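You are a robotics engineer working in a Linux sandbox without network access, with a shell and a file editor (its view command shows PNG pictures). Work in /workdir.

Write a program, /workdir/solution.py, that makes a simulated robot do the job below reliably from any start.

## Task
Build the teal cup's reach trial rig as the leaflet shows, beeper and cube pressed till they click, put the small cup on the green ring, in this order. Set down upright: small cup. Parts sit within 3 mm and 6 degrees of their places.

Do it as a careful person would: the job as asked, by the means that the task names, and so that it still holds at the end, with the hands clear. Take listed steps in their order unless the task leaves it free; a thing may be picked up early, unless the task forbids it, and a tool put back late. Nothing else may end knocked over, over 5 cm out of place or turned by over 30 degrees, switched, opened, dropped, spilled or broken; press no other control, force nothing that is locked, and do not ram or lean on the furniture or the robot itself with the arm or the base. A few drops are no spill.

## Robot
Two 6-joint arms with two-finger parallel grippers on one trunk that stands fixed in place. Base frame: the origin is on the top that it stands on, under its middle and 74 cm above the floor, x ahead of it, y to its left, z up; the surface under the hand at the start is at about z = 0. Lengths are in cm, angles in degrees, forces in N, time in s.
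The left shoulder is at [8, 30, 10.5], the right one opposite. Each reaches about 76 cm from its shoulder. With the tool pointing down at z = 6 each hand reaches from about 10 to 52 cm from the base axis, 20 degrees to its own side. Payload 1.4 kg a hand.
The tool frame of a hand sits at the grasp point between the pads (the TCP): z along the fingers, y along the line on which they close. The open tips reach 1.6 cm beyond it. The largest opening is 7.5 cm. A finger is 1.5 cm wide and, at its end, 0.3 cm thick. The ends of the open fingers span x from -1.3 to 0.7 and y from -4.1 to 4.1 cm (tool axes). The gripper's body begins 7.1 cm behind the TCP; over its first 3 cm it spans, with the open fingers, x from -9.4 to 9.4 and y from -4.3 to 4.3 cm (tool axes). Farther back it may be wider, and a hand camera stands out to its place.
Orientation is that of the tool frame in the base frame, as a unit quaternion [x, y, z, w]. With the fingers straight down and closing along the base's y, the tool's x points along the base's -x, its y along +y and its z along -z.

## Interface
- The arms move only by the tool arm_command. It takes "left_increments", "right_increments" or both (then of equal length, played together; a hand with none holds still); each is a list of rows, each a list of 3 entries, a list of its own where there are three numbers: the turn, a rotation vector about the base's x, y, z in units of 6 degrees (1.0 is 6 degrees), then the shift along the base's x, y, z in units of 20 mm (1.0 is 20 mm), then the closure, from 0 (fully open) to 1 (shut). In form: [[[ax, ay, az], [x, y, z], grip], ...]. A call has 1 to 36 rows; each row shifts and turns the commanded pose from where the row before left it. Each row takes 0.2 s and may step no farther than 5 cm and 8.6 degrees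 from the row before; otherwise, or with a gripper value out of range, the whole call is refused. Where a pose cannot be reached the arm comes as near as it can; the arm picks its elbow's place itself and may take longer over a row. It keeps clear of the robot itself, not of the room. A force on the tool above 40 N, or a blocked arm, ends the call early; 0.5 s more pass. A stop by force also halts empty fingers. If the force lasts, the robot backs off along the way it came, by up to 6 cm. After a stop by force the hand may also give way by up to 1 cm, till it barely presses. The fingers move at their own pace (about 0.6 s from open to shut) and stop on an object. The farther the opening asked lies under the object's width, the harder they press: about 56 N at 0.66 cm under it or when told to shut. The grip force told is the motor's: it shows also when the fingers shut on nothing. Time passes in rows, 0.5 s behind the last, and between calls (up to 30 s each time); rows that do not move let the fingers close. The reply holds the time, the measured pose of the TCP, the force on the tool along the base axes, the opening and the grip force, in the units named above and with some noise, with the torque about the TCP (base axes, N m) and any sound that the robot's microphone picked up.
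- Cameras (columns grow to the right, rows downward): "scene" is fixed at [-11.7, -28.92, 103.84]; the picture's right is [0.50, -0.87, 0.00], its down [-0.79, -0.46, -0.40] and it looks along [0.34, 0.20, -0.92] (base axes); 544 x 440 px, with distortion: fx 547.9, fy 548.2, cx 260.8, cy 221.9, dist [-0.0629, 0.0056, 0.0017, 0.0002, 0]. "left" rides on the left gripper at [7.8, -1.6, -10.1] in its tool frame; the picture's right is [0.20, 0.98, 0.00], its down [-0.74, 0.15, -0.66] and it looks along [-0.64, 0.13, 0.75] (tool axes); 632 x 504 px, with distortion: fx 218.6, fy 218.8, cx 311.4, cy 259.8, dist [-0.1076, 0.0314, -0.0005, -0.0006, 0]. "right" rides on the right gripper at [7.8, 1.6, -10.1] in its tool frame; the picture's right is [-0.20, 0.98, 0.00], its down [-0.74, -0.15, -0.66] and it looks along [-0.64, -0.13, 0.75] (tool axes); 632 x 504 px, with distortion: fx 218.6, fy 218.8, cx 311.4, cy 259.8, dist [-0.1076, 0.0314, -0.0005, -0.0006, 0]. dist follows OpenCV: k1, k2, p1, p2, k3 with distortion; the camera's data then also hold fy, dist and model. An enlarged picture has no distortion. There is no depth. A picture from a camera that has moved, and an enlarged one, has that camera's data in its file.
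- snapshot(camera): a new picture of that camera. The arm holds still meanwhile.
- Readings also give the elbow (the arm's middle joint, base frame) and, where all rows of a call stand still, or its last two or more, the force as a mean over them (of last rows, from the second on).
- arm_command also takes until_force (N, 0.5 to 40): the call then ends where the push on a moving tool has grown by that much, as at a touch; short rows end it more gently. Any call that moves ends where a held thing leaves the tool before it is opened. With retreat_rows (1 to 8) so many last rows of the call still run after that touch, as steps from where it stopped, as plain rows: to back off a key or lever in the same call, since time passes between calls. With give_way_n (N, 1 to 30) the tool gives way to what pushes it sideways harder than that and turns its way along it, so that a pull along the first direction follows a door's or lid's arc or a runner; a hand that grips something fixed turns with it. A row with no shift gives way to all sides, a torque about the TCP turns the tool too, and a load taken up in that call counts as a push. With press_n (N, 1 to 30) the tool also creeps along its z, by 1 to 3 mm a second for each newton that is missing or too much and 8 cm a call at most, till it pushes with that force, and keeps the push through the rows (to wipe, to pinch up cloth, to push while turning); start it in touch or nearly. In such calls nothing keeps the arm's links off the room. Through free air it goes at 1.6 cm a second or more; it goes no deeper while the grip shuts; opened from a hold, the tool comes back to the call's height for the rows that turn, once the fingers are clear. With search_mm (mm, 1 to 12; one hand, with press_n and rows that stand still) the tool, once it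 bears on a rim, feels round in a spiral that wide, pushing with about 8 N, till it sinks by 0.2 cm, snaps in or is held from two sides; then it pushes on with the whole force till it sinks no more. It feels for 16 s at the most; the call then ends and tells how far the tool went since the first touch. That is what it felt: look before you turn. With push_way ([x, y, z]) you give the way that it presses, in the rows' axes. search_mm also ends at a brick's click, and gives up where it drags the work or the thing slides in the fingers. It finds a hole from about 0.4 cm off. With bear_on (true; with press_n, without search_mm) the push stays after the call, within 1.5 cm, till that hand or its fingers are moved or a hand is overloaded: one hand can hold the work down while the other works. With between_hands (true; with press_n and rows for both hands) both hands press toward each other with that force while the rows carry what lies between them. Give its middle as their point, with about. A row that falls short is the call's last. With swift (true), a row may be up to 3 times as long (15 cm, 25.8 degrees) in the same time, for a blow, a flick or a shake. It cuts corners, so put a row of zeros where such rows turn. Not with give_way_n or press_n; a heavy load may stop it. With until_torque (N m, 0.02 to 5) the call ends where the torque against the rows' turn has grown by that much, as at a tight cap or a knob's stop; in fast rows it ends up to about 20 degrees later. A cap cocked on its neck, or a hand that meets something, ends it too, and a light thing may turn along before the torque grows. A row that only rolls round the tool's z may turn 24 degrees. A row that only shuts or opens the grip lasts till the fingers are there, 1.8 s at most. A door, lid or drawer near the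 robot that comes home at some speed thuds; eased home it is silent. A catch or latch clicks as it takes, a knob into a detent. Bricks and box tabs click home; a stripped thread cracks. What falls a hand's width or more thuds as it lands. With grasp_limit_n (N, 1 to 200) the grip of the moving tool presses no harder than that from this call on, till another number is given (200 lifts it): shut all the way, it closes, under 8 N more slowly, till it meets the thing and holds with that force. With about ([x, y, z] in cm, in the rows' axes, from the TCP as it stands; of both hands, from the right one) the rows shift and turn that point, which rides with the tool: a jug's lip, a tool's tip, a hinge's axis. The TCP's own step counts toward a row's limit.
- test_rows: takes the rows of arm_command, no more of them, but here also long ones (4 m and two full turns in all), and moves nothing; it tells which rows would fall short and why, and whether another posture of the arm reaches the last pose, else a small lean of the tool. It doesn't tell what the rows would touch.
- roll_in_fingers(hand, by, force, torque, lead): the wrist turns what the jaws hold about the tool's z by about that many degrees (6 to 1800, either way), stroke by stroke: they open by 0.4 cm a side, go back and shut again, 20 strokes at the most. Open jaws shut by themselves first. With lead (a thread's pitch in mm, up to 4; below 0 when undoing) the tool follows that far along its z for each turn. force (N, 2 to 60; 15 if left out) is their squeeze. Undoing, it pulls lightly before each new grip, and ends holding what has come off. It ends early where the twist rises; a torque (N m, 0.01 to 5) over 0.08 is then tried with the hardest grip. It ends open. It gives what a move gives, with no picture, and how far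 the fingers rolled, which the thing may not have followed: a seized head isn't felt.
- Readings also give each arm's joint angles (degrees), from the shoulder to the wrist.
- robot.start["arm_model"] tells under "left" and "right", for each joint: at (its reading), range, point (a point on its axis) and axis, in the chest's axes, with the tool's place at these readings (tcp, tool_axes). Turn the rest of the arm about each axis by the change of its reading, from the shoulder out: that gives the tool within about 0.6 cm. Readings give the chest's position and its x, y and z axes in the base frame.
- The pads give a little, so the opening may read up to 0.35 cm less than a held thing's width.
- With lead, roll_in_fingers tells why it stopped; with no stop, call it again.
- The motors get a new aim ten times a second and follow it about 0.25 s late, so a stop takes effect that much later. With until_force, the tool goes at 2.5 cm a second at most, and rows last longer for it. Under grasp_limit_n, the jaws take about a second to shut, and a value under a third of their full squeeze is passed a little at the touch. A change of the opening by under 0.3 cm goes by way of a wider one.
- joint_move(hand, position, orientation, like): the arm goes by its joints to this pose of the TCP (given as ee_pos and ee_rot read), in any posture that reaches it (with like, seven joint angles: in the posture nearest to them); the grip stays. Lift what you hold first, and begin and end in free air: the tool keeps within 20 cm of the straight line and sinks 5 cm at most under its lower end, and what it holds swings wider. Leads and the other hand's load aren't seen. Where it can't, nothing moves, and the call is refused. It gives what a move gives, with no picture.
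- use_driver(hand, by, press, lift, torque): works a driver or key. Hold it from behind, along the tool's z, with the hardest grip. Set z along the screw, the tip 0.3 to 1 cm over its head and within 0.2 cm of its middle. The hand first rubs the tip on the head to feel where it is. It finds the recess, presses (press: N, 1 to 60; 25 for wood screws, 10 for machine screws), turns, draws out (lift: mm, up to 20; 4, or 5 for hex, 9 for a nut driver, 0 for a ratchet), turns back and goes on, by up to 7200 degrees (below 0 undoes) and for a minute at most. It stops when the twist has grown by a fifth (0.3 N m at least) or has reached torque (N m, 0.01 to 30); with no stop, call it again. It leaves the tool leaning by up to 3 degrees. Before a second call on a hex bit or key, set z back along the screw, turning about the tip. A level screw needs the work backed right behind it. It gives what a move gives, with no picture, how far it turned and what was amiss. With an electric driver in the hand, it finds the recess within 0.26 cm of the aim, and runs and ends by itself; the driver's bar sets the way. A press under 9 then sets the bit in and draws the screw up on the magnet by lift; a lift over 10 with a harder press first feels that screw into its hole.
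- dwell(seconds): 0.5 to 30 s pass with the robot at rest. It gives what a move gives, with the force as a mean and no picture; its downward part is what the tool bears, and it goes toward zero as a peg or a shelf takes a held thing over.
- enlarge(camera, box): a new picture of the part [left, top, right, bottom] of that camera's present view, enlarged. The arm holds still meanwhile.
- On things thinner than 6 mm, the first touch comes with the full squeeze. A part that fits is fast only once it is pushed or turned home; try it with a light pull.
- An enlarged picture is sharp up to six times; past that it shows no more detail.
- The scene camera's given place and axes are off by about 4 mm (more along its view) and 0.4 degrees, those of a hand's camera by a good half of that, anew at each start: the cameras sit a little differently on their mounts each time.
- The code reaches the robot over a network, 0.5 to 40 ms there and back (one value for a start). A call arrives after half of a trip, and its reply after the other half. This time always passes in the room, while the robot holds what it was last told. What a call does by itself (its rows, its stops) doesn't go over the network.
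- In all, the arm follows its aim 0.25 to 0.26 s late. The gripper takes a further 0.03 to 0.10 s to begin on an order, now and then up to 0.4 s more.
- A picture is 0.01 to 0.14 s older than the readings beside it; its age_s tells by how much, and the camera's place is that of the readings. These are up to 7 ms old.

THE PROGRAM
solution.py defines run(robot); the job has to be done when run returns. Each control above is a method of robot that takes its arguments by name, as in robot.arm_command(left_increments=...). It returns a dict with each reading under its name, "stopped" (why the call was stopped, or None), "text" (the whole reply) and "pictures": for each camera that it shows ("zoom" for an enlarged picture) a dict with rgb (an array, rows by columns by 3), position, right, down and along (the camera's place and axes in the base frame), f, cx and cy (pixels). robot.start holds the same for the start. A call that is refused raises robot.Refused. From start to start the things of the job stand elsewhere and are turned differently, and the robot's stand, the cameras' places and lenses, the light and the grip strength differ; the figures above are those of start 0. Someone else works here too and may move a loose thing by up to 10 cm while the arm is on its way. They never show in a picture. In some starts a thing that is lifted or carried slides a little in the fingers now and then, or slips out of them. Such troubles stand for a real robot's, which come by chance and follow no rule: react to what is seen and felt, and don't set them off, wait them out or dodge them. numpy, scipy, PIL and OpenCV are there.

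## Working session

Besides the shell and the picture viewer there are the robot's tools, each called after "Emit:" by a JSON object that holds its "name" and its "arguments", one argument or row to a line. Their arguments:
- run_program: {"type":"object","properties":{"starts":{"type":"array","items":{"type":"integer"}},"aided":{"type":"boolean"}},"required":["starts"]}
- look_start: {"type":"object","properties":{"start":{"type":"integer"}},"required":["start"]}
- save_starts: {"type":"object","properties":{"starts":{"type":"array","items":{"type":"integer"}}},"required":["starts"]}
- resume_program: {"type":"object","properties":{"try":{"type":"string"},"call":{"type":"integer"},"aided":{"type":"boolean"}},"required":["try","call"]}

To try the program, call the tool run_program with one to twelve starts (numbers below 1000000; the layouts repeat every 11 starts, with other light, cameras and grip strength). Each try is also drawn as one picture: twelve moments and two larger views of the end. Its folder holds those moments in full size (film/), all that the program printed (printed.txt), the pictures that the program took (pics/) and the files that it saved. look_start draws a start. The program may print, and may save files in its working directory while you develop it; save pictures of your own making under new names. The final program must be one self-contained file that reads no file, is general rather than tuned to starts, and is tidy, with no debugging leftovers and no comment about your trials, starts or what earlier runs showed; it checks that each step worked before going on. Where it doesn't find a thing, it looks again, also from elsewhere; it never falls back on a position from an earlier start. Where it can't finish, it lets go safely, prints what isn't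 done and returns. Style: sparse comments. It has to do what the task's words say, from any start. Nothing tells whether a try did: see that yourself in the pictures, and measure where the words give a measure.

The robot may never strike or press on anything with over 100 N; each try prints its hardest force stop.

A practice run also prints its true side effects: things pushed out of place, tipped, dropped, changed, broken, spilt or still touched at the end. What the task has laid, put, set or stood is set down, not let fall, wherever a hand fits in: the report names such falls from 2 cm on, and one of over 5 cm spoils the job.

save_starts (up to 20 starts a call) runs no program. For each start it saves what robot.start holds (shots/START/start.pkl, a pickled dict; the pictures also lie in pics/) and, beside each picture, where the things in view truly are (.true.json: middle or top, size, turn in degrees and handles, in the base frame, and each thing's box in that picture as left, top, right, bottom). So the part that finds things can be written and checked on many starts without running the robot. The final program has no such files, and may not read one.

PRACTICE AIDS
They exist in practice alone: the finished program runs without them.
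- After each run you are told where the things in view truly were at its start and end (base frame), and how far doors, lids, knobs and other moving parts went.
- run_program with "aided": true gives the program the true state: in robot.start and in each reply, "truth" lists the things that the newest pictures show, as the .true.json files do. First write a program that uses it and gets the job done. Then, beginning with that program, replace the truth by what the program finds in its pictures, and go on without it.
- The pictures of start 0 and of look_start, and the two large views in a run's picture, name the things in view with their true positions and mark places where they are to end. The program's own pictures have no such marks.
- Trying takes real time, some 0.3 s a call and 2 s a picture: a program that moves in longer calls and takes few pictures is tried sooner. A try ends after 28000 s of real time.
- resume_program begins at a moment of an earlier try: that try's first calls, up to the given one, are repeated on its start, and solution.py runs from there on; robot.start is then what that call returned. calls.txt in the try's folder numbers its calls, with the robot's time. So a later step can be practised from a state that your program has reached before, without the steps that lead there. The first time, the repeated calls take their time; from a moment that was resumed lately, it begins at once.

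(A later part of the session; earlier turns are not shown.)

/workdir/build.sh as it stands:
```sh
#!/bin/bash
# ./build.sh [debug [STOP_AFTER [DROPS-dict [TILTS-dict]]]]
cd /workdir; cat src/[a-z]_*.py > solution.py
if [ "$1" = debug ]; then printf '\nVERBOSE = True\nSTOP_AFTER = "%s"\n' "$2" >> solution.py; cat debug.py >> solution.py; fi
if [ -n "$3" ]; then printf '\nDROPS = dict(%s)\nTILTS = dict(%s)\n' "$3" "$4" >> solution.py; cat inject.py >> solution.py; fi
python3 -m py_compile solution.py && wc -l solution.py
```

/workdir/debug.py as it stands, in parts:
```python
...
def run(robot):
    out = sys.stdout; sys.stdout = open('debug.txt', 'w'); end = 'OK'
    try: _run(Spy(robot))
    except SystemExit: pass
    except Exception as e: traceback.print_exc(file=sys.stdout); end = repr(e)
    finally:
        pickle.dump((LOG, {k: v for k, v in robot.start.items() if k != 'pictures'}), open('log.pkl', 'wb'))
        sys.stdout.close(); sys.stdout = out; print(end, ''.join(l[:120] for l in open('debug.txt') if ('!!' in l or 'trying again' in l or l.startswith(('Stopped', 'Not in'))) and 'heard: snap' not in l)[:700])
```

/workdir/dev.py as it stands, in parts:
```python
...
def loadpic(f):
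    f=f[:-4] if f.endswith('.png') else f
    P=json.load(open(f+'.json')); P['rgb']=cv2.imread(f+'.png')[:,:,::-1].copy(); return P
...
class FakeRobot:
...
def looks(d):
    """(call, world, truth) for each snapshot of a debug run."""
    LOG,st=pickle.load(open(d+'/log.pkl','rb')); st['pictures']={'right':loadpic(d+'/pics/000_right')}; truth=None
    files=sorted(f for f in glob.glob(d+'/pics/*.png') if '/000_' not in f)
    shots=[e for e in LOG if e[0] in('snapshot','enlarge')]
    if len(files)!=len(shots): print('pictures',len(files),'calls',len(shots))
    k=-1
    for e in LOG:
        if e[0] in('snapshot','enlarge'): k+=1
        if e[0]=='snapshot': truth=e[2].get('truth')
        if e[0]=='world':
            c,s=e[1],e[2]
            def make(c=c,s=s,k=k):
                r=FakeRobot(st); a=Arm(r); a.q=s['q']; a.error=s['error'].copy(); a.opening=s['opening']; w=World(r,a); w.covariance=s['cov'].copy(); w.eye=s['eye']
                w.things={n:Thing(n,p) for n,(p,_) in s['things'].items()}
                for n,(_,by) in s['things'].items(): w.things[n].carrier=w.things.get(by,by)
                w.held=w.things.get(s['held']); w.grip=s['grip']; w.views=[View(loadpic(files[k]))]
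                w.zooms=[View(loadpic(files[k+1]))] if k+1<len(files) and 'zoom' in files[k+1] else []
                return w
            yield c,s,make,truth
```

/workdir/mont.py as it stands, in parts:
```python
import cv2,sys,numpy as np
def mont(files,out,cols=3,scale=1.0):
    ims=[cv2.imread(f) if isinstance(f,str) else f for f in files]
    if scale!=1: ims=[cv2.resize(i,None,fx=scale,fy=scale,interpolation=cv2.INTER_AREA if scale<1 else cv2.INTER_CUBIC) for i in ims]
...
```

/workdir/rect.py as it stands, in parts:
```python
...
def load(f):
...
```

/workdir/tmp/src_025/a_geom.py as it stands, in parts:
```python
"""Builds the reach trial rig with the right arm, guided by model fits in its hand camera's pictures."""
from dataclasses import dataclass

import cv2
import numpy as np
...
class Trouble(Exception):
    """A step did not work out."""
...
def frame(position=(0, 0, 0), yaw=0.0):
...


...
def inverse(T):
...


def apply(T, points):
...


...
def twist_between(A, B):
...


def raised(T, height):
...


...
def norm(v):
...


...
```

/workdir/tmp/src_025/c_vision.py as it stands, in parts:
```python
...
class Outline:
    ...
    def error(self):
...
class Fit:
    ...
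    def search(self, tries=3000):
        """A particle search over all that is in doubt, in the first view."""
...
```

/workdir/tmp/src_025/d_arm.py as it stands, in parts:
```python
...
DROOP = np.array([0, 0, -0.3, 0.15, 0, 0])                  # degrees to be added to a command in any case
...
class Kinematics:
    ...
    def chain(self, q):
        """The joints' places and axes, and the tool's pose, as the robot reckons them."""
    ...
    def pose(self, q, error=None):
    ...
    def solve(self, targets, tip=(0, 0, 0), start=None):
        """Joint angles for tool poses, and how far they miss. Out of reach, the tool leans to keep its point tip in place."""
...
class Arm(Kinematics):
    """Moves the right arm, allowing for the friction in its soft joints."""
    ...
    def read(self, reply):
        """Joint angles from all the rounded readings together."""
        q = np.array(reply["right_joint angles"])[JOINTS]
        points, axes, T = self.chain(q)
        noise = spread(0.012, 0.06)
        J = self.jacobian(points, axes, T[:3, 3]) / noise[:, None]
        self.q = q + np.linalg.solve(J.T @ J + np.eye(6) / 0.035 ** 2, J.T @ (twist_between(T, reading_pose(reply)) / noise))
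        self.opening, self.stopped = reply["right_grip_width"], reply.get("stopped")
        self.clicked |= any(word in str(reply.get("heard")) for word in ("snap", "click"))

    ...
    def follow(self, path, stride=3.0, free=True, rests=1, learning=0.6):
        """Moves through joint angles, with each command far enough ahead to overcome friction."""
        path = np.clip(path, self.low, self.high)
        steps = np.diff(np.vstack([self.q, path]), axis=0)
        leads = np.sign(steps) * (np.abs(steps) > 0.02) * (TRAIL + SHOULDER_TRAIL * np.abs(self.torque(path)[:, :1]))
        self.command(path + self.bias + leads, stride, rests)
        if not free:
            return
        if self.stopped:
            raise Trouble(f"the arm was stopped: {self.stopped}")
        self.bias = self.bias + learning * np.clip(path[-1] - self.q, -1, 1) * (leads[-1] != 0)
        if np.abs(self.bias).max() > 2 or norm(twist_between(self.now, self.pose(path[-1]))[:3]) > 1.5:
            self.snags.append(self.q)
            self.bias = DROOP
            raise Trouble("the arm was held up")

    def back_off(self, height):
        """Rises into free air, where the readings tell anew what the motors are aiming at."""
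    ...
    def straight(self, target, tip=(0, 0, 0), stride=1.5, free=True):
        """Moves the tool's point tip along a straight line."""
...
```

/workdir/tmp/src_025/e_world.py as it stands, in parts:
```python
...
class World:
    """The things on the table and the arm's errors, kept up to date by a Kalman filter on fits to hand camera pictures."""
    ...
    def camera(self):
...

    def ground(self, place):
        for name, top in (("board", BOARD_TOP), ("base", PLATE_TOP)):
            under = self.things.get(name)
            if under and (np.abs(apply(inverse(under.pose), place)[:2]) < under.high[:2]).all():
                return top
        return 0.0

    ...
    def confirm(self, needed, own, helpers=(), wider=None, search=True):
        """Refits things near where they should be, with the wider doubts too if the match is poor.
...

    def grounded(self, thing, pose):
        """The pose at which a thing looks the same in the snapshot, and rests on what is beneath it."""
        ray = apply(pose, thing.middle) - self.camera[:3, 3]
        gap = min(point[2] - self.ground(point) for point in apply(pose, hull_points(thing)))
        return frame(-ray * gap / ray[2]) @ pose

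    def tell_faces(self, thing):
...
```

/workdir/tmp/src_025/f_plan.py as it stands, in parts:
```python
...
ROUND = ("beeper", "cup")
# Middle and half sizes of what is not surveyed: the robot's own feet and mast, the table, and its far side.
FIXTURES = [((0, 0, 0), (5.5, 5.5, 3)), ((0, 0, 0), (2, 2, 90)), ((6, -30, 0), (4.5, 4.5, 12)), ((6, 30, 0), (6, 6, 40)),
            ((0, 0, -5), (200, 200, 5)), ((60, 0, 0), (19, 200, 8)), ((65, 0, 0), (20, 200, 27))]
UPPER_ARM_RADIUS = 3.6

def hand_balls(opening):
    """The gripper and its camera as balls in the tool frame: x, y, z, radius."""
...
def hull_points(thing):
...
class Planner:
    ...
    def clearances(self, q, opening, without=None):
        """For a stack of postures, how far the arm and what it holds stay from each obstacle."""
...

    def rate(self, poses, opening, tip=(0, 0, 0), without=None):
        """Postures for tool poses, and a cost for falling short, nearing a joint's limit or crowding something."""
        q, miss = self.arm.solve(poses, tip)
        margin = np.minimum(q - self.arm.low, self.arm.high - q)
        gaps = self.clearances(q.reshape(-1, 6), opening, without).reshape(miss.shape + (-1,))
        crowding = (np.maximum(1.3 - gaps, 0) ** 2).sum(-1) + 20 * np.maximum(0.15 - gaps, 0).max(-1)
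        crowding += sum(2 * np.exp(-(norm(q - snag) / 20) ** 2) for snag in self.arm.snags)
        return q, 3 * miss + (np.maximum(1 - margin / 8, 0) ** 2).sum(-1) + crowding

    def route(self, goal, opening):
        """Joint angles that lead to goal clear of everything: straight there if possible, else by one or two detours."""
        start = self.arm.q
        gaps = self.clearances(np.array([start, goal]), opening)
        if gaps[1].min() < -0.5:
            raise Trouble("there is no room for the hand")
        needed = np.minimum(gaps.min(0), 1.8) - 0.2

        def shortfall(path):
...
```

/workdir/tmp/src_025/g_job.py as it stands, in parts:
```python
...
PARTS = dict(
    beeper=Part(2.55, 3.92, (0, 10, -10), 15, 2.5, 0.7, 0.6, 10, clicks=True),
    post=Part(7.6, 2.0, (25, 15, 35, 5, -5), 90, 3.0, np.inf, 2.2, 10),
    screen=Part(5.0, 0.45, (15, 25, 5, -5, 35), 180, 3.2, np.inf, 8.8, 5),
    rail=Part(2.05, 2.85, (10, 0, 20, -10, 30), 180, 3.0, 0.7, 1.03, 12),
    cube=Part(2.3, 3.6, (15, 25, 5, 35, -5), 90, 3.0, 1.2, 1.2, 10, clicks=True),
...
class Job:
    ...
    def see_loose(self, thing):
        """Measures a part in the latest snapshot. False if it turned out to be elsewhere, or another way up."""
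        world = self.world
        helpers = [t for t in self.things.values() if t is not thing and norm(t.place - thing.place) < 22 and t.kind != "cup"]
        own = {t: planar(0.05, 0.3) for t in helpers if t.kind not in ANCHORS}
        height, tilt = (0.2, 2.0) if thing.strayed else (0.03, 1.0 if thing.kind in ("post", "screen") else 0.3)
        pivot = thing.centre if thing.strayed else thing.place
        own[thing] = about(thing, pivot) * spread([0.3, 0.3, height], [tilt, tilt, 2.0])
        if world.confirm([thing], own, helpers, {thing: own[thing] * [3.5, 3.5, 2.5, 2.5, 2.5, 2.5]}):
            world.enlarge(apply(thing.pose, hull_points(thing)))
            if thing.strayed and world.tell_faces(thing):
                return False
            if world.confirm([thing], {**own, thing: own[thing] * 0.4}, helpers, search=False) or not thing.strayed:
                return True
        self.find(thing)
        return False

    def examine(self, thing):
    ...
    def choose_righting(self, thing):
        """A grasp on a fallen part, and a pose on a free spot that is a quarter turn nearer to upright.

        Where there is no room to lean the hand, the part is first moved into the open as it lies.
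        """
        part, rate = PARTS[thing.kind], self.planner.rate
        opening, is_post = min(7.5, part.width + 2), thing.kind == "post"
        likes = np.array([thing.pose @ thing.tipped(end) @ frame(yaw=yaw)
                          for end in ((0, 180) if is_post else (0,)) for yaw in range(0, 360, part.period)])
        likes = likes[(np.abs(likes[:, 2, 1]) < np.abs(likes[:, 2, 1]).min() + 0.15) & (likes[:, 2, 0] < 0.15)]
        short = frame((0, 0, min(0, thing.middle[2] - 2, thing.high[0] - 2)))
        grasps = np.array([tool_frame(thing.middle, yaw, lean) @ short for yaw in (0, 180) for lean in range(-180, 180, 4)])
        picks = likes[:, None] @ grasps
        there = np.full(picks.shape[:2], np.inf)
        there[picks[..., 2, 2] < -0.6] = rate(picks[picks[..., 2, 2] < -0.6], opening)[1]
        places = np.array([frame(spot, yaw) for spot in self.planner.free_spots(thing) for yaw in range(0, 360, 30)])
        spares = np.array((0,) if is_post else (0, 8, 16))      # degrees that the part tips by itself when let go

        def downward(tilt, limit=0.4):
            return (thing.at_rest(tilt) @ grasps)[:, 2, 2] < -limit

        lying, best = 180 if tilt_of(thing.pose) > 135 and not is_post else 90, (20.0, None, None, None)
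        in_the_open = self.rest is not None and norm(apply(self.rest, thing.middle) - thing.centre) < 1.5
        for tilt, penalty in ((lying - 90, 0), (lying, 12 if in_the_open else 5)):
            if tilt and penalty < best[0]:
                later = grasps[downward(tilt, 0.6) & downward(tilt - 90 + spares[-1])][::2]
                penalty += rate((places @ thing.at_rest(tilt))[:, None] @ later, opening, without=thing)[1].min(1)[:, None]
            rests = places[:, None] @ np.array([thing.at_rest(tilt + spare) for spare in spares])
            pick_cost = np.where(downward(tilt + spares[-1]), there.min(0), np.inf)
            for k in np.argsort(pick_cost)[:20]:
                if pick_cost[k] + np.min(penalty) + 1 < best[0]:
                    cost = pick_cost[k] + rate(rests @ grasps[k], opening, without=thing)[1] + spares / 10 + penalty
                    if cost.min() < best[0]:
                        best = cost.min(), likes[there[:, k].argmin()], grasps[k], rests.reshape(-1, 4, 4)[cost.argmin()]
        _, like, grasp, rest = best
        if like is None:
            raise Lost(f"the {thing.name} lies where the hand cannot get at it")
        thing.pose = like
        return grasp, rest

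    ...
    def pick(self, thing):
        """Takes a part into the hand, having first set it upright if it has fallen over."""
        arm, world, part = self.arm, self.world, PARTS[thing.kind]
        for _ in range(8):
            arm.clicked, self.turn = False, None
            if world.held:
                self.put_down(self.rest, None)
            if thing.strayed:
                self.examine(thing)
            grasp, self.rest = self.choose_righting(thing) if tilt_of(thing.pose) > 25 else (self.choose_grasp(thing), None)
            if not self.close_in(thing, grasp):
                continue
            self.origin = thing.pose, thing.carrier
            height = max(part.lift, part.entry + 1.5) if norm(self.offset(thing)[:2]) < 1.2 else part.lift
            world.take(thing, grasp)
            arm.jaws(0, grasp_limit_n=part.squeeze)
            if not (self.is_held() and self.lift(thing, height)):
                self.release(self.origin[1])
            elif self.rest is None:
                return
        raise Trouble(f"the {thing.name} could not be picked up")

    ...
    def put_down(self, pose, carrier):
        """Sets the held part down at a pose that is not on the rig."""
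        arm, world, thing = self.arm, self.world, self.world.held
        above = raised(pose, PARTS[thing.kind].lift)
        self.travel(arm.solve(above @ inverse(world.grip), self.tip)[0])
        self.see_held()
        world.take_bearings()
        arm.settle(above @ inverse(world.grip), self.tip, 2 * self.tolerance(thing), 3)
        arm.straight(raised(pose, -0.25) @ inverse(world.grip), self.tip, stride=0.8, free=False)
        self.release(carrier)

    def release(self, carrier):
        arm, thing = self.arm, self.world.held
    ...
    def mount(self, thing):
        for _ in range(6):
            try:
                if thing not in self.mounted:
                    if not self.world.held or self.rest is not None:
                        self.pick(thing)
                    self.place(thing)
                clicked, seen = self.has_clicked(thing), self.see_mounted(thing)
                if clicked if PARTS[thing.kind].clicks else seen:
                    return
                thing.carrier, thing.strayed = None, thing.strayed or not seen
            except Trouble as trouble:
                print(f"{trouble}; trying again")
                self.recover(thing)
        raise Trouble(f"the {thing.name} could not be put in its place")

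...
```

```bash
cd /workdir; cat > t44.py <<'EOF'
from dev import *
import re,collections
out,st=pickle.load(open('runs/026_start1/probe.pkl','rb')); st['pictures']={'right':loadpic('runs/026_start1/pics/000_right')}
r=FakeRobot(st); a=Arm(r); w=World(r,a); pl=Planner(a,w); a.error[:]=0
C=collections.Counter(re.sub(r'[\d.-]+','#',o[1]['text'])[:150] for o in out)
for k,v in C.most_common(8): print(v,k)
q=np.array([o[0] for o in out]); bad=np.array(['meet' in o[1]['text'] and 'row 6' in o[1]['text'] for o in out]); good=np.array(['every row' in o[1]['text'] for o in out])
G=pl.clearances(q,3.0); P,_,T=a.chain(q); B=hand_balls(3.0); c=apply(T[:,None],B[:,:3])
def boxgap(mid,half): return (norm(np.maximum(np.abs(c-mid)-half,0))-B[:,3]).min(1)
plate=boxgap(np.array([6,-30,0]),np.array([3.6,10,2]))
print(bad.sum(),good.sum())
for k in np.flatnonzero(bad)[:45]: print(q[k].round(),T[k,:3,3].round(),G[k,[0,1,2,7]].round(1),plate[k].round(1),re.findall(r'short by [\d.]+',out[k][1]['text'])[-1:])
for name,v in (('plate',plate),('foot',G[:,2]),('mastfoot',G[:,0]),('upper',G[:,7])): print(name,np.sort(v[good])[:14].round(1))
EOF
python3 t44.py
```

```text
379 every row is in reach
33 right hand would fall short: row # (row #: the arm would meet the robot's body; short by # cm and # degrees; no clear posture reaches the last pose fr
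4 right hand would fall short: row #, # (row #: the arm would meet the robot's body; short by # cm and # degrees; no clear posture reaches the last pose
2 right hand would fall short: row # (row #: the arm would meet the robot's body; short by # cm and # degrees; another posture of the arm reaches the la
1 right hand would fall short: row # (row #: joint # at its end (# is at the shoulder); short by # cm and # degrees; no clear posture reaches the last p
1 right hand would fall short: row #, # (row #: the arm would meet the robot's body; short by # cm and # degrees; another posture of the arm reaches the
35 379
[  52.  -41.  141.   78.   97. -110.] [ 18. -24.   9.] [16.  16.7  0.4  0.7] 8.1 ['short by 3.9']
[-25. -41. 140.  77.  85. -47.] [ 13. -35.   8.] [28.6 18.5  0.7  0.5] 5.3 ['short by 6.5']
[-76. -35. 152.  36.  36. -57.] [ 22. -45.   7.] [27.5 11.3  5.3  5.3] 2.0 ['short by 0.7']
[ 19. -37. 144.  68. 104.  70.] [ 17. -26.   5.] [14.1 15.   1.9  1.7] 6.2 ['short by 4.4']
[ 53. -49. 144.  75. 130.  75.] [ 18. -27.   9.] [13.7 15.3  1.7  1.5] 6.8 ['short by 0.4']
[-18. -57. 160.  26.  69. -16.] [ 27. -32.   8.] [25.4 20.4  0.3  0.5] 3.7 ['short by 6.8']
[ 33. -37. 147.  65.  83. -52.] [ 16. -25.   4.] [15.2 18.   0.6  1. ] 4.2 ['short by 6.3']
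[ 31. -31. 150.  62. 101. -86.] [ 20. -30.   4.] [18.4 21.7  2.   2.2] 4.9 ['short by 4.8']
[-45. -23. 145.  79.  70.  42.] [ 15. -27.   8.] [22.5 18.4  0.4  0.6] 5.3 ['short by 5.1']
[ 83.   4. 138.  68. 112. -34.] [ 16. -21.   4.] [5.6 4.4 4.3 3.4] 2.1 ['short by 2.2']
[ 26. -38. 147.  72.  93. -89.] [ 18. -30.   5.] [19.  21.6  0.4  0.9] 5.9 ['short by 6.0']
[-11. -13. 144.  64. 101. -37.] [ 14. -37.   3.] [28.1 23.4  2.1  1.9] 2.4 ['short by 7.1']
[  79.  -34.  148.   63.  103. -105.] [ 17. -17.   5.] [10. 10.  3.  2.] 4.0 ['short by 4.1']
[ 40. -30. 144.  69. 106. 100.] [ 16. -22.   4.] [10.3 11.2  2.2  3. ] 4.9 ['short by 1.1']
[-81. -24. 149.  60.  86.  45.] [ 12. -39.   2.] [30.5 15.9  2.4  1.8] -0.2 ['short by 7.5']
[102.  -7. 141.  52. 115. -77.] [ 13. -11.   4.] [ 1.7  0.9 10.3  9.4] 6.1 ['short by 2.0']
[ 16. -34. 143.  74.  72. -98.] [ 17. -26.   6.] [18.2 20.1  2.1  2.4] 5.7 ['short by 3.3']
[109.  -7. 134.  69. 115. -57.] [ 11. -13.   7.] [4.5 1.7 8.6 7.8] 6.2 ['short by 1.3']
[ 82. -23. 137.  76.  98. -39.] [ 12. -22.   8.] [10.   7.5  2.1  2.3] 4.1 ['short by 4.0']
[ 36. -33. 144.  70.  65. -91.] [ 14. -20.   5.] [13.9 15.4  1.7  2.5] 3.1 ['short by 2.6']
[-68. -24. 145.  71.  77.  48.] [ 15. -35.   5.] [28.8 16.   0.1  1.2] 3.5 ['short by 6.4']
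[ 17. -36. 148.  71. 109.  95.] [ 17. -28.   4.] [14.7 17.6  1.4  1.1] 5.3 ['short by 8.0']
[-20. -51. 165.  25. 104.  16.] [ 23. -39.   2.] [22.2 19.7  0.4  2.4] 1.9 ['short by 8.2']
[119.  -7. 144.  67. 115. -45.] [ 10. -18.   5.] [6.3 6.4 4.2 3.4] 1.4 ['short by 2.7']
[ 48. -23. 143.  63.  88.  42.] [ 11. -19.   4.] [12.5 13.6  2.3  3.1] 1.1 ['short by 3.2']
[  1. -30. 143.  72.  56. -98.] [ 18. -24.   6.] [19.6 21.3  3.7  2.9] 6.9 ['short by 0.9']
[  1. -35. 150.  59.  72. -70.] [ 19. -29.   3.] [20.6 24.1  2.8  2. ] 6.4 ['short by 5.6']
[ -5. -41. 139.  79.  77. -71.] [ 16. -31.   9.] [23.3 23.3  1.9  1.2] 6.7 ['short by 5.5']
[-30. -42. 142.  77.  54. -85.] [ 18. -30.   8.] [25.1 17.2  2.3  1.7] 7.4 ['short by 1.6']
[ 30. -55. 149.  67. 126.  60.] [ 19. -31.   7.] [15.  17.8  1.2  1. ] 5.5 ['short by 0.4']
[  4. -35. 147.  70.  98. 106.] [ 18. -27.   4.] [20.2 22.7  1.5  1.3] 6.1 ['short by 5.6']
[ 50.   8. 126.  79.  89.   2.] [ 12. -21.   6.] [12.6 16.2  3.1  0.4] 2.7 ['short by 1.0']
[-45. -19. 139.  71.  87.  14.] [ 14. -35.   6.] [25.8 19.7  1.2  0.1] 3.0 ['short by 1.9']
[ 78. -27. 148.  65. 107. -72.] [ 17. -22.   5.] [9.4 9.5 2.1 2.7] 2.9 ['short by 2.9']
[ 85.   1. 141.  75. 128. -39.] [ 19. -23.   8.] [7.  4.5 3.4 4.2] 2.0 ['short by 1.3']
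plate [1.4 1.8 1.9 2.  2.1 2.3 2.3 2.5 2.6 2.8 2.8 2.8 2.9 2.9]
foot [0.1 0.6 0.8 0.8 1.  1.4 1.5 1.8 1.8 2.2 2.3 2.4 2.4 2.4]
mastfoot [2.  2.3 2.5 3.2 3.5 3.8 3.8 4.  4.8 5.2 5.2 5.5 5.7 5.9]
upper [0.1 0.1 0.4 0.5 0.6 0.6 0.8 1.1 1.1 1.1 1.2 1.2 1.3 1.4]
```

```bash
cd /workdir; cat > t45.py <<'EOF'
from dev import *
FIXTURES.append(((6,-30,0),(3.6,10,2)))
R=[]
for d in sorted(glob.glob('runs/01[89]*')+glob.glob('runs/020*')):
    LOG,st=pickle.load(open(d+'/log.pkl','rb')); st['pictures']={'right':loadpic(d+'/pics/000_right')}
    r=FakeRobot(st); a=Arm(r); w=World(r,a); pl=Planner(a,w); a.error[:]=0
    q=np.array([e[2] for e in LOG if e[0]=='state']); G=pl.clearances(q,4.0)
    T=a.chain(q)[2]
    n=sum('meet the robot' in e[2].get('text','') for e in LOG if e[0]=='arm_command')
    print(d[5:],G.min(0)[[0,1,2,7,8,5,6]].round(1),n,T[G[:,0].argmin(),:3,3].round(),T[G[:,2].argmin(),:3,3].round())
EOF
python3 t45.py
```

```text
018_start101 [11.7  9.9  5.8  9.6  2.4  3.2  4.1] 0 [ 20. -13.   4.] [ 22. -23.   7.]
018_start102 [5.7 4.  5.  5.5 2.5 8.4 7.3] 0 [ 14. -10.   3.] [ 14. -10.   3.]
018_start103 [11.6  8.4  2.2  5.5  1.8  4.7  6.3] 0 [20. 13.  3.] [ 21. -24.   8.]
018_start104 [ 5.2  6.4  1.1  5.7  0.5 10.   8.3] 0 [13. -1.  4.] [ 19. -37.   6.]
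018_start105 [7.4 7.  5.3 8.8 2.5 7.1 8.5] 0 [15.  8.  3.] [ 20. -22.   7.]
018_start106 [13.5 12.7  5.4  6.8  2.4  2.1  3.2] 0 [22. -7.  3.] [ 21. -36.   4.]
018_start107 [5.6 4.8 1.8 5.7 0.6 9.2 8.2] 0 [14. -1.  4.] [ 21. -30.   4.]
018_start108 [2.9 1.5 3.9 5.1 2.6 7.4 6.1] 0 [ 11. -11.   4.] [ 22. -34.   4.]
018_start109 [13.   7.5  8.6 12.5  2.6  8.   8.9] 0 [ 21. -11.   4.] [ 21. -11.   5.]
018_start110 [8.7 3.5 2.3 5.9 2.2 7.6 6.7] 0 [15. 12.  4.] [ 22. -23.  10.]
018_start111 [11.9 10.8  3.7  8.6  2.5  0.6  1.5] 0 [ 20. -16.   5.] [ 22. -26.   7.]
018_start112 [11.6 13.3  6.5 10.   2.4  3.   4.3] 0 [ 20. -13.   4.] [ 20. -13.   5.]
019_start103 [11.6  8.4  2.1  5.5  1.9  4.8  6.2] 0 [19. 13.  3.] [ 21. -24.  10.]
019_start109 [12.3  9.1  6.7  9.4  2.6  3.8  4.7] 0 [20. 11.  3.] [ 21. -21.   7.]
019_start112 [11.5 10.1  6.  10.   2.4  2.5  3.7] 0 [ 20. -13.   4.] [ 22. -23.   8.]
019_start113 [5.7 6.  5.2 5.8 2.4 7.8 8.5] 0 [ 14. -10.   3.] [ 14. -10.   3.]
019_start114 [11.4  8.4  2.2  5.6  1.9  4.7  6.4] 0 [19. 13.  3.] [ 21. -24.   7.]
019_start115 [10.9 13.4  3.7  7.6 -0.8  7.3  0.1] 23 [ 18. -12.   4.] [ 20. -29.   6.]
019_start116 [7.4 7.  5.3 8.9 2.5 7.2 8.3] 0 [15.  8.  3.] [ 20. -22.   7.]
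019_start117 [13.5 12.6  4.2  6.5  2.5  2.1  3.2] 0 [22. -7.  3.] [ 28. -34.   9.]
019_start118 [11.4  4.1  3.7  9.6  1.   9.8 11.2] 0 [ 19. -13.   4.] [ 21. -30.   7.]
019_start119 [3.  1.7 3.3 5.3 2.6 7.1 4.1] 0 [ 11. -10.   3.] [ 17. -14.   3.]
019_start120 [12.3  9.1  1.   5.8  0.8  4.   4.9] 0 [20. 11.  3.] [ 21. -21.   9.]
019_start41 [5.6 4.7 1.7 5.8 0.5 9.1 7.9] 0 [14. -1.  3.] [ 21. -30.   4.]
020_start115 [5.2 6.5 0.9 5.3 0.3 9.5 8.2] 0 [13. -1.  3.] [ 19. -37.   6.]
020_start118 [5.6 4.7 2.2 6.8 2.5 8.9 8.1] 0 [14. -1.  3.] [ 16. -11.   3.]
020_start121 [8.7 6.7 2.4 6.  2.2 7.3 6.5] 0 [15. 12.  4.] [ 22. -23.  10.]
020_start122 [11.2 10.8  3.5  8.5  2.5  0.6  1.7] 0 [ 20. -16.   4.] [ 22. -26.   7.]
```

```bash
cd /workdir; cat > t46.py <<'EOF'
import glob,pickle,re
for d in sorted(glob.glob('runs/01[89]*')+glob.glob('runs/02[015]*')):
    LOG,st=pickle.load(open(d+'/log.pkl','rb')); n=0; out=[]
    for e in LOG:
        if e[0] not in('state','world'):
            n+=1; m=re.search(r'right hand out of reach.*',e[2].get('text',''))
            if m: out.append((n,m.group(0)[58:170]))
    if out: print(d[5:],len(out),out[:2])
EOF
python3 t46.py; sed -n '/== pick post 2 call 79/,$p' runs/025_start1/debug.txt | cut -c1-170 | head -30
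```

```text
019_start115 25 [(18, " row 3 (row 3: the arm would meet the robot's body; short by 0.7 cm and 0.0 degrees)"), (19, " row 1 (row 1: the arm would meet the robot's body; short by 0.3 cm and 1.0 degrees)")]
021_start3 1 [(55, " row 1 (row 1: the arm would meet the robot's body; short by 0.4 cm and 1.0 degrees)")]
025_start0 1 [(168, ' row 5 (row 5: joint 4 at its end (1 is at the shoulder); short by 0.4 cm and 0.0 degrees)')]
025_start1 3 [(76, " row 2 (row 2: the arm would meet the robot's body; short by 0.6 cm and 0.0 degrees)"), (78, ' row 2 (row 2: joint 4 at its end (1 is at the shoulder); short by 1.1 cm and 0.0 degrees)')]
025_start2 2 [(65, " row 3 (row 3: the arm would meet the robot's body; short by 0.8 cm and 0.0 degrees)"), (67, ' row 8 (row 8: joint 4 at its end (1 is at the shoulder); short by 0.8 cm and 0.0 degrees)')]
== pick post 2 call 79 t=149.0 cpu=57
   !! look_at 79
    [80] travel at [ 13.03 -41.1   21.56] lead [-0.09  0.14 -1.08  0.78  0.23 -0.37] F [-0.1 -0.1 -1.2] w 3.42 
  fit38 [81] v1 base:0.91/77 post 2:0.26/76 dcam [ 0.28 -0.28  0.11] [ 0.05 -0.1   0.21]
  fit39 [81] v1 base:0.91/77 post 2:0.30/77 dcam [ 0.14 -0.12  0.04] [-0.02 -0.2  -0.08]
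   !! find post 2
  fit40 [81] v1 base:0.91/77 board:0.00/0 post 1:0.00/0 cube:0.00/0 beeper:0.00/0 screen:0.00/0 rail:0.00/0 dcam [ 0.09 -0.09  0.02] [-0.02 -0.25 -0.16]
  fit41 [81] v1 post 2:0.10/49 dcam [-0.04 -0.01 -0.04] [ 0.02 -0.06 -0.02]
  fit42 [81] v1 post 2:0.30/61 dcam [-0.05  0.02  0.01] [ 0.    0.   -0.08]
  fit43 [81] v1 post 2:0.18/45 dcam [ 0.07 -0.05 -0.01] [-0.02 -0.01  0.14]
  fit44 [81] v1 post 2:0.12/27 dcam [-0.05  0.02 -0.  ] [ 0.01  0.   -0.1 ]
  fit45 [81] v1 post 2:0.12/77 dcam [-0.13  0.08 -0.03] [ 0.04 -0.03 -0.26]
  fit46 [81] v1 post 2:0.09/48 dcam [-0.02  0.05 -0.  ] [-0.05 -0.01 -0.05]
  fit47 [81] v1 post 2:0.21/50 dcam [-0.05  0.01  0.01] [ 0.02  0.01 -0.09]
  fit48 [81] v1 post 2:0.05/50 dcam [ 0.01 -0.01  0.  ] [-0.    0.    0.02]
  fit49 [81] v1 post 2:0.15/44 dcam [-0.07  0.03 -0.  ] [ 0.01 -0.   -0.1 ]
  fit50 [81] v1 post 2:0.24/67 dcam [ 0.07 -0.03 -0.01] [-0.03 -0.01  0.14]
  fit51 [81] v1 post 2:0.08/53 dcam [-0.09  0.08  0.03] [-0.05  0.03 -0.19]
  fit52 [81] v1 post 2:0.14/46 dcam [ 0.07 -0.04  0.02] [-0.05  0.02  0.16]
  fit53 [81] v1 post 2:0.08/42 dcam [ 0.12 -0.08 -0.01] [-0.03 -0.01  0.26]
  fit54 [81] v1 post 2:0.07/66 dcam [-0.02  0.01  0.  ] [ 0.02  0.01 -0.05]
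  fit55 [81] v1 post 2:0.06/47 dcam [-0.12  0.07 -0.01] [ 0.06 -0.01 -0.26]
  fit56 [81] v1 post 2:0.12/38 dcam [0.03 0.01 0.04] [-0.1   0.03  0.08]
  fit57 [81] v1 post 2:0.06/52 dcam [ 0.08 -0.06 -0.01] [ 0.01 -0.01  0.17]
  fit58 [81] v1 post 2:0.07/41 dcam [-0.01  0.   -0.  ] [ 0.02  0.   -0.03]
  fit59 [81] v1 post 2:0.07/58 dcam [-0.01 -0.01 -0.01] [ 0.04 -0.01 -0.02]
  fit60 [81] v1 post 2:0.09/44 dcam [ 0. -0.  0.] [-0.   -0.    0.02]
   !! look_at 81
    [82] travel at [ 13.03 -41.08  21.74] lead [-0.04  0.49 -0.92  0.83  0.07  0.04] F [ 0.9 -0.1 -0.1] w 3.42 
  fit61 [83] v1 base:0.89/77 board:0.00/0 post 1:0.00/0 cube:0.00/0 beeper:0.00/0 screen:0.00/0 rail:0.00/0 dcam [-0.02 -0.02 -0.  ] [0.02 0.02 0.12]
```

```bash
cd /workdir; python3 - <<'EOF'
import cv2,numpy as np
d='runs/025_start1/'
ims=[cv2.imread(d+f'fit{n:03d}.jpg') for n in (39,42)]
cv2.imwrite('tmp/m.png',np.hstack(ims))
EOF
```

```text
(no output)
```

View /workdir/tmp/m.png

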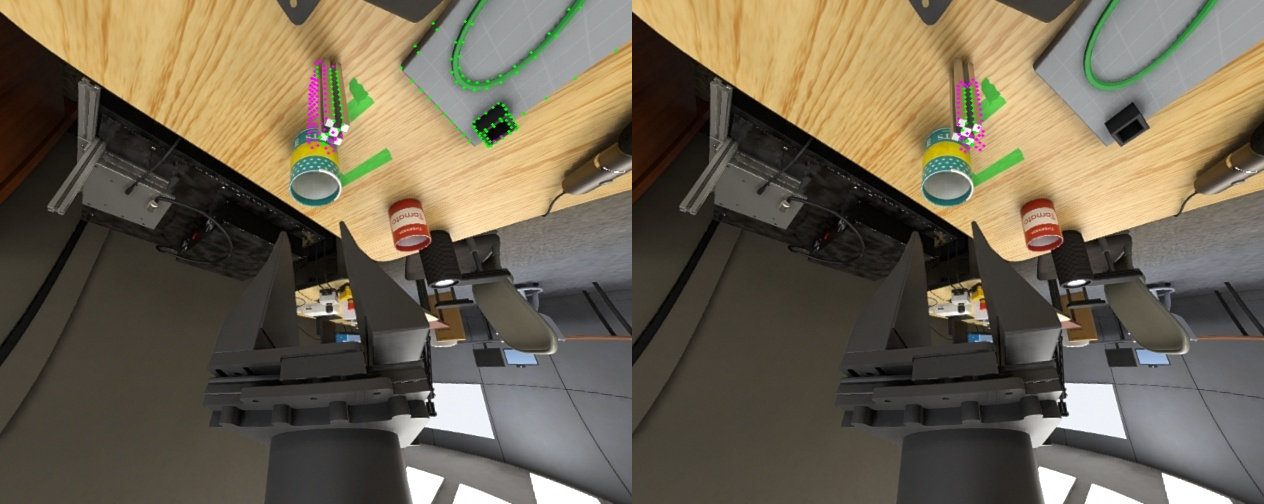

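```bash
cd /workdir; python3 - <<'EOF'
def sub(p,*pairs):
    s=open(p).read()
    for a,b in pairs:
        assert s.count(a)==1,(p,a,s.count(a)); s=s.replace(a,b)
    open(p,'w').write(s)
sub('src/d_arm.py',
('''        self.opening, self.stopped = reply["right_grip_width"], reply.get("stopped")
''','''        self.opening = reply["right_grip_width"]
        self.stopped = reply.get("stopped") or ("out of reach" if "out of reach" in reply.get("text", "") else None)
'''),
('''        if not free:
            return
        if self.stopped:
            raise Trouble(f"the arm was stopped: {self.stopped}")
        self.bias = self.bias + learning * np.clip(path[-1] - self.q, -1, 1) * (leads[-1] != 0)
        if np.abs(self.bias).max() > 2 or norm(twist_between(self.now, self.pose(path[-1]))[:3]) > 1.5:
            self.snags.append(self.q)
            self.bias = DROOP
            raise Trouble("the arm was held up")
''','''        if not free:
            return
        self.bias = self.bias + learning * np.clip(path[-1] - self.q, -1, 1) * (leads[-1] != 0)
        if self.stopped or np.abs(self.bias).max() > 2 or norm(twist_between(self.now, self.pose(path[-1]))[:3]) > 1.5:
            self.snag()

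    def snag(self):
        self.snags.append(self.q)
        self.bias = DROOP
        raise Trouble(f"the arm was held up ({self.stopped or 'it fell short'})")
'''))
sub('src/e_world.py',
('''    def ground(self, place):''','''    def ground(self, place, inset=0.0):'''),
('''< under.high[:2]).all():''','''< under.high[:2] - inset).all():'''),
('''    def grounded(self, thing, pose):
        """The pose at which a thing looks the same in the snapshot, and rests on what is beneath it."""
        ray = apply(pose, thing.middle) - self.camera[:3, 3]
        gap = min(point[2] - self.ground(point) for point in apply(pose, hull_points(thing)))
        return frame(-ray * gap / ray[2]) @ pose
''','''    def gap_under(self, thing, pose):
        return min(point[2] - self.ground(point, 0.4) for point in apply(pose, hull_points(thing)))

    def grounded(self, thing, pose):
        """The pose at which a thing looks the same in the snapshot, and rests on what is beneath it."""
        ray = apply(pose, thing.middle) - self.camera[:3, 3]
        return frame(-ray * self.gap_under(thing, pose) / ray[2]) @ pose
'''))
sub('src/f_plan.py',
('''((6, -30, 0), (4.5, 4.5, 12)), ((6, 30, 0), (6, 6, 40)),
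            ((0, 0, -5), (200, 200, 5)), ((60, 0, 0), (19, 200, 8)), ((65, 0, 0), (20, 200, 27))]''',
'''((6, -30, 0), (4.5, 4.5, 12)), ((6, -30, 0), (5.5, 12, 4)),
            ((6, 30, 0), (6, 6, 40)), ((0, 0, -5), (200, 200, 5)), ((60, 0, 0), (19, 200, 8)), ((65, 0, 0), (20, 200, 27))]'''),
('''tip=(0, 0, 0), without=None):
        """Postures for tool''','''tip=(0, 0, 0), without=None, room=1.3):
        """Postures for tool'''),
('''crowding = (np.maximum(1.3 - gaps, 0) ** 2).sum(-1)''','''crowding = 1.3 * room * (np.maximum(1 - gaps / room, 0) ** 2).sum(-1)'''),
('''    def route(self, goal, opening):''','''    def rate_warily(self, poses, opening, without=None):
        """A cost that wants more room, a way out upward, and an elbow that keeps the hand off the robot."""
        q, cost = self.rate(poses, opening, without=without, room=2.5)
        return cost + self.arm.solve(raised(poses, 5), start=q)[1] + np.maximum(q[..., 2] - 130, 0) / 3

    def route(self, goal, opening):'''))
sub('src/g_job.py',
('''part, rate = PARTS[thing.kind], self.planner.rate\n''','''part, rate = PARTS[thing.kind], self.planner.rate_warily\n'''),
('''rate(picks[picks[..., 2, 2] < -0.6], opening)[1]''','''rate(picks[picks[..., 2, 2] < -0.6], opening)'''),
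('''later, opening, without=thing)[1].min(1)''','''later, opening, thing).min(1)'''),
('''rate(rests @ grasps[k], opening, without=thing)[1] +''','''rate(rests @ grasps[k], opening, thing) +'''),
('''else 90, (20.0, None''','''else 90, (40.0, None'''),
('''            if world.confirm([thing], {**own, thing: own[thing] * 0.4}, helpers, search=False) or not thing.strayed:
                return True
''','''            if world.confirm([thing], {**own, thing: own[thing] * 0.4}, helpers, search=False) or not thing.strayed:
                if thing.strayed and world.gap_under(thing, thing.pose) < 0.2:
                    thing.pose = world.grounded(thing, thing.pose)
                return True
'''),
('''        arm.straight(raised(pose, -0.25) @ inverse(world.grip), self.tip, stride=0.8, free=False)
        self.release(carrier)
''','''        arm.straight(raised(pose, -0.25) @ inverse(world.grip), self.tip, stride=0.8, free=False)
        self.release(carrier)
        thing.pose = raised(thing.pose, -world.gap_under(thing, thing.pose))
'''),
('''        for _ in range(6):
            try:''','''        for _ in range(8):
            try:'''))
EOF
cat t38.py; grep -n "FIXTURES" src/*.py
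```

```text
# offline: righting plans for random fallen poses
from dev import *
rng=np.random.default_rng(int(sys.argv[1]))
def layout(n):
    st=pickle.load(open(f'shots/{n}/start.pkl','rb')); tr=[]
    for cam in ('scene','left','right'):
        J=json.load(open(f'shots/{n}/pics/000_{cam}.true.json')); J=J if isinstance(J,list) else J['things']
        for t in J:
            if 'centre' in t and not any(u['name']==t['name'] and u['centre']==t['centre'] for u in tr): tr.append(t)
    job=Job(FakeRobot(st)); job.things.update(truth_things(tr)); job.assign_sockets(); return job
ORDER=lambda job:("beeper", *job.sockets, "screen", "rail", "cube", "cup")
for n in map(int,sys.argv[2:]):
    out=[]
    for idx,tilt in ((0,180),(0,90),(1,90),(2,90),(5,90),(5,180),(6,90)):
        job=layout(n); names=ORDER(job)
        for name in names[:idx]: job.things[name].pose=job.seat(job.things[name])
        t=job.things[names[idx]]; a,b=t.place.copy(),job.seat(t)[:3,3]
        for _ in range(200):
            p=a+rng.uniform(.15,1)*(b-a)+rng.normal(size=3)*3; p[2]=job.world.ground(p); t.pose=frame(p,rng.uniform(0,360))@t.at_rest(tilt)
            H=apply(t.pose,hull_points(t))+[0,0,.05]
            if all(not (np.abs(apply(inverse(T),H))<h).all(1).any() for T,h,_ in zip(*job.planner.boxes(t))): break
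        t0=time.time(); txt=f'{t.kind[:3]}{tilt}'
        try:
          for step in range(4):
            g,rest=job.choose_righting(t); job.rest=rest; w=PARTS[t.kind].width
            q,m=job.arm.solve(t.pose@g); c=job.planner.clearances(q[None],min(7.5,w+2.2),t)[0].min(); q2,m2=job.arm.solve(rest@g); c2=job.planner.clearances(q2[None],min(7.5,w+1.4),t)[0].min()
            L=lambda T:-np.arcsin(T[2,0])/DEG
            txt+=f' {L(t.pose@g):.0f}>{L(rest@g):.0f}'+(f'c{min(c,c2):.1f}' if min(c,c2)<.2 else '')+(f'm{max(m,m2):.1f}' if max(m,m2)>.2 else '')
            k=round((tilt_of(rest)-8)/90)*90
            if k==0: break
            t.pose=frame((*apply(rest,t.middle)[:2],job.world.ground(apply(rest,t.middle))),np.arctan2(-rest[0,1],rest[1,1])/DEG)@t.at_rest(k)
        except Lost: txt+=f' LOST {t.centre.round()}'
        out.append(txt+f' {time.time()-t0:.0f}s')
    print(n,' | '.join(out),flush=True)
src/f_plan.py:7:FIXTURES = [((0, 0, 0), (5.5, 5.5, 3)), ((0, 0, 0), (2, 2, 90)), ((6, -30, 0), (4.5, 4.5, 12)), ((6, -30, 0), (5.5, 12, 4)),
src/f_plan.py:41:        boxes = [(frame(middle), half, 0) for middle, half in FIXTURES]
```

```bash
cd /workdir; python3 - <<'EOF'
exec(open('/dev/stdin').read()) if 0 else None
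def sub(p,*pairs):
    s=open(p).read()
    for a,b in pairs:
        assert s.count(a)==1,(p,a,s.count(a)); s=s.replace(a,b)
    open(p,'w').write(s)
sub('src/g_job.py',
('''        thing.pose = raised(thing.pose, -world.gap_under(thing, thing.pose))
''',''),
('''                self.put_down(self.rest, None)
''','''                self.put_down(self.rest, None)
                thing.pose = raised(thing.pose, -world.gap_under(thing, thing.pose))
'''),('(40.0, None','(32.0, None'))
EOF
cat > sub.py <<'EOF'
def sub(p,*pairs):
    s=open(p).read()
    for a,b in pairs:
        assert s.count(a)==1,(p,a,s.count(a)); s=s.replace(a,b)
    open(p,'w').write(s)
EOF
export OMP_NUM_THREADS=1; (timeout 500 python3 t38.py 1 0 1 2 3 > tmp/a.txt &  timeout 500 python3 t38.py 2 4 5 6 7 > tmp/b.txt; wait); cat tmp/a.txt tmp/b.txt
```

```text
0 bee180 12>12 36>-38 42>-32 57s | bee90 42>-32 12s | pos90 LOST [ 28. -11.   2.] 2s | pos90 LOST [27. -7.  1.] 3s | cub90 -30>44 18s | cub180 LOST [ 28. -16.   3.] 8s | cup90 LOST [ 19. -33.   3.] 1s
1 bee180 -32>42c0.2 42>-32m1.6 37s | bee90 42>-32 15s | pos90 -26>64c-0.1 8s | pos90 LOST [33.  1.  2.] 4s | cub90 LOST [ 32. -10.   2.] 4s | cub180 44>-30 34>-40 40s | cup90 30>-44 4s
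2 bee180 48>-26 10>10 38>-36c0.1 35s | bee90 42>-32 11s | pos90 -26>64c0.0 3s | pos90 46>-44 4s | cub90 10>10 38>-36 25s | cub180 32>32 40>-34 46>-28 49s | cup90 14>14 46>-36 3s
3 bee180 -32>42c-0.6 2>2 38>-36c0.1 29s | bee90 6>6 42>-32 21s | pos90 -26>64c0.2 3s | pos90 34>-56 3s | cub90 -10>-10 46>-28 20s | cub180 -24>50c0.1 2>2 38>-36c0.1 69s | cup90 46>-28 3s
4 bee180 8>8 36>-38 42>-32 68s | bee90 50>-32 16s | pos90 34>-56 4s | pos90 34>-56c-0.1 5s | cub90 30>30 38>-36 36s | cub180 LOST [ 37. -19.   2.] 9s | cup90 -30>52 2s
5 bee180 0>0c-0.1 44>-30 38>-36c0.1 41s | bee90 2>2 -26>48 15s | pos90 -26>64c-0.1 7s | pos90 34>-56 4s | cub90 -6>-6 38>-36c0.1 30s | cub180 -28>46 2>2 -26>48 78s | cup90 -22>52 2s
```

```bash
cd /workdir; python3 - <<'EOF'
from sub import sub
s=open('src/f_plan.py').read()
a=s.index('    def rate(self'); b=s.index('    def route(self')
s=s[:a]+'''    def rate(self, poses, opening, tip=(0, 0, 0), without=None, wary=False):
        """Postures for tool poses, and a cost for falling short, nearing a joint's limit or crowding something.

        If wary, it also wants a way out upward, an elbow that is not tightly folded, and more room from the fixtures.
        """
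        q, miss = self.arm.solve(poses, tip)
        margin = np.minimum(q - self.arm.low, self.arm.high - q)
        gaps = self.clearances(q.reshape(-1, 6), opening, without).reshape(miss.shape + (-1,))
        cost = 3 * miss + (np.maximum(1 - margin / 8, 0) ** 2).sum(-1)
        cost += (np.maximum(1.3 - gaps, 0) ** 2).sum(-1) + 20 * np.maximum(0.15 - gaps, 0).max(-1)
        cost += sum(2 * np.exp(-(norm(q - snag) / 20) ** 2) for snag in self.arm.snags)
        if wary:
            cost += self.arm.solve(raised(poses, 5), start=q)[1] + np.maximum(q[..., 2] - 130, 0) / 3
            cost += np.maximum(3.5 - gaps[..., 1:len(FIXTURES)], 0).max(-1)
        return q, cost

'''+s[b:]
a=s.index('# Middle and half'); b=s.index('UPPER_ARM_RADIUS =')
s=s[:a]+'''# Middle and half sizes of what is not surveyed: the table, its far side, and the robot's own mast and feet.
FIXTURES = [((0, 0, -5), (200, 200, 5)), ((60, 0, 0), (19, 200, 8)), ((65, 0, 0), (20, 200, 27)),
            ((0, 0, 0), (2, 2, 90)), ((0, 0, 0), (5.5, 5.5, 3)),
            ((6, -30, 0), (4.5, 4.5, 12)), ((6, -30, 0), (5.5, 12, 4)), ((6, 30, 0), (6, 6, 40))]
'''+s[b:]
open('src/f_plan.py','w').write(s)
sub('src/g_job.py',
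('''part, rate = PARTS[thing.kind], self.planner.rate_warily\n''','''part, rate = PARTS[thing.kind], partial(self.planner.rate, wary=True)\n'''),
('''rate(picks[picks[..., 2, 2] < -0.6], opening)''','''rate(picks[picks[..., 2, 2] < -0.6], opening)[1]'''),
('''later, opening, thing).min(1)''','''later, opening, without=thing)[1].min(1)'''),
('''rate(rests @ grasps[k], opening, thing) +''','''rate(rests @ grasps[k], opening, without=thing)[1] +'''),
('(32.0, None','(25.0, None'))
sub('src/a_geom.py',('from dataclasses import dataclass\n','from dataclasses import dataclass\nfrom functools import partial\n'))
EOF
export OMP_NUM_THREADS=1; (timeout 560 python3 t38.py 1 0 1 2 > tmp/a.txt &  timeout 560 python3 t38.py 2 4 5 6 > tmp/b.txt; wait); cat tmp/a.txt tmp/b.txt
```

```text
0 bee180 16>16 36>-38 -18>-18 42>-32 61s | bee90 2>2 42>-32 23s | pos90 38>-52c-0.4 6s | pos90 LOST [27. -7.  1.] 5s | cub90 -26>48 15s | cub180 -32>50c-0.2 42>-32 23s | cup90 LOST [ 19. -33.   3.] 1s
1 bee180 40>-34 -26>48 33s | bee90 42>-32 11s | pos90 42>-48 7s | pos90 LOST [33.  1.  2.] 5s | cub90 LOST [ 32. -10.   2.] 5s | cub180 48>-34 42>-32 37s | cup90 22>-52 4s
2 bee180 -28>46c0.2 10>10 46>-28 30s | bee90 42>-32 6s | pos90 -30>60c0.1 1s | pos90 42>-48c0.1 1s | cub90 46>46 42>-32 13s | cub180 36>-38 -22>52 9s | cup90 14>14 -26>56 5s
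4 bee180 40>-34 30>30 42>-32 44s | bee90 42>-32 17s | pos90 34>-56 5s | pos90 34>-56c-0.1 5s | cub90 42>42 42>-32 28s | cub180 LOST [ 37. -19.   2.] 9s | cup90 -30>52 2s
5 bee180 4>4c0.1 40>-34 42>-32 35s | bee90 -6>-6 -34>40 17s | pos90 -6>-6 38>-52 6s | pos90 30>-60 4s | cub90 -6>-6 42>-32 30s | cub180 -24>50 2>2 42>-32 44s | cup90 -22>52 1s
6 bee180 4>4 48>-26c0.1m0.6 -6>-6 2>2 33s | bee90 42>-32 7s | pos90 6>6 38>-52 5s | pos90 LOST [25. 13.  2.] 2s | cub90 30>30 42>-32 13s | cub180 -24>50 42>-32 21s | cup90 -22>52 3s
```

```bash
cd /workdir; sed -i "s/and 'heard: snap' not in l)\[:700\]/and 'heard: snap' not in l and 'look_at' not in l and 'recover' not in l and 'SCAN' not in l and 'left the fingers' not in l)[:900]/" debug.py; ./build.sh debug none "beeper=1,post=1,cube=1,cup=1"
```

```text
1930 solution.py
```

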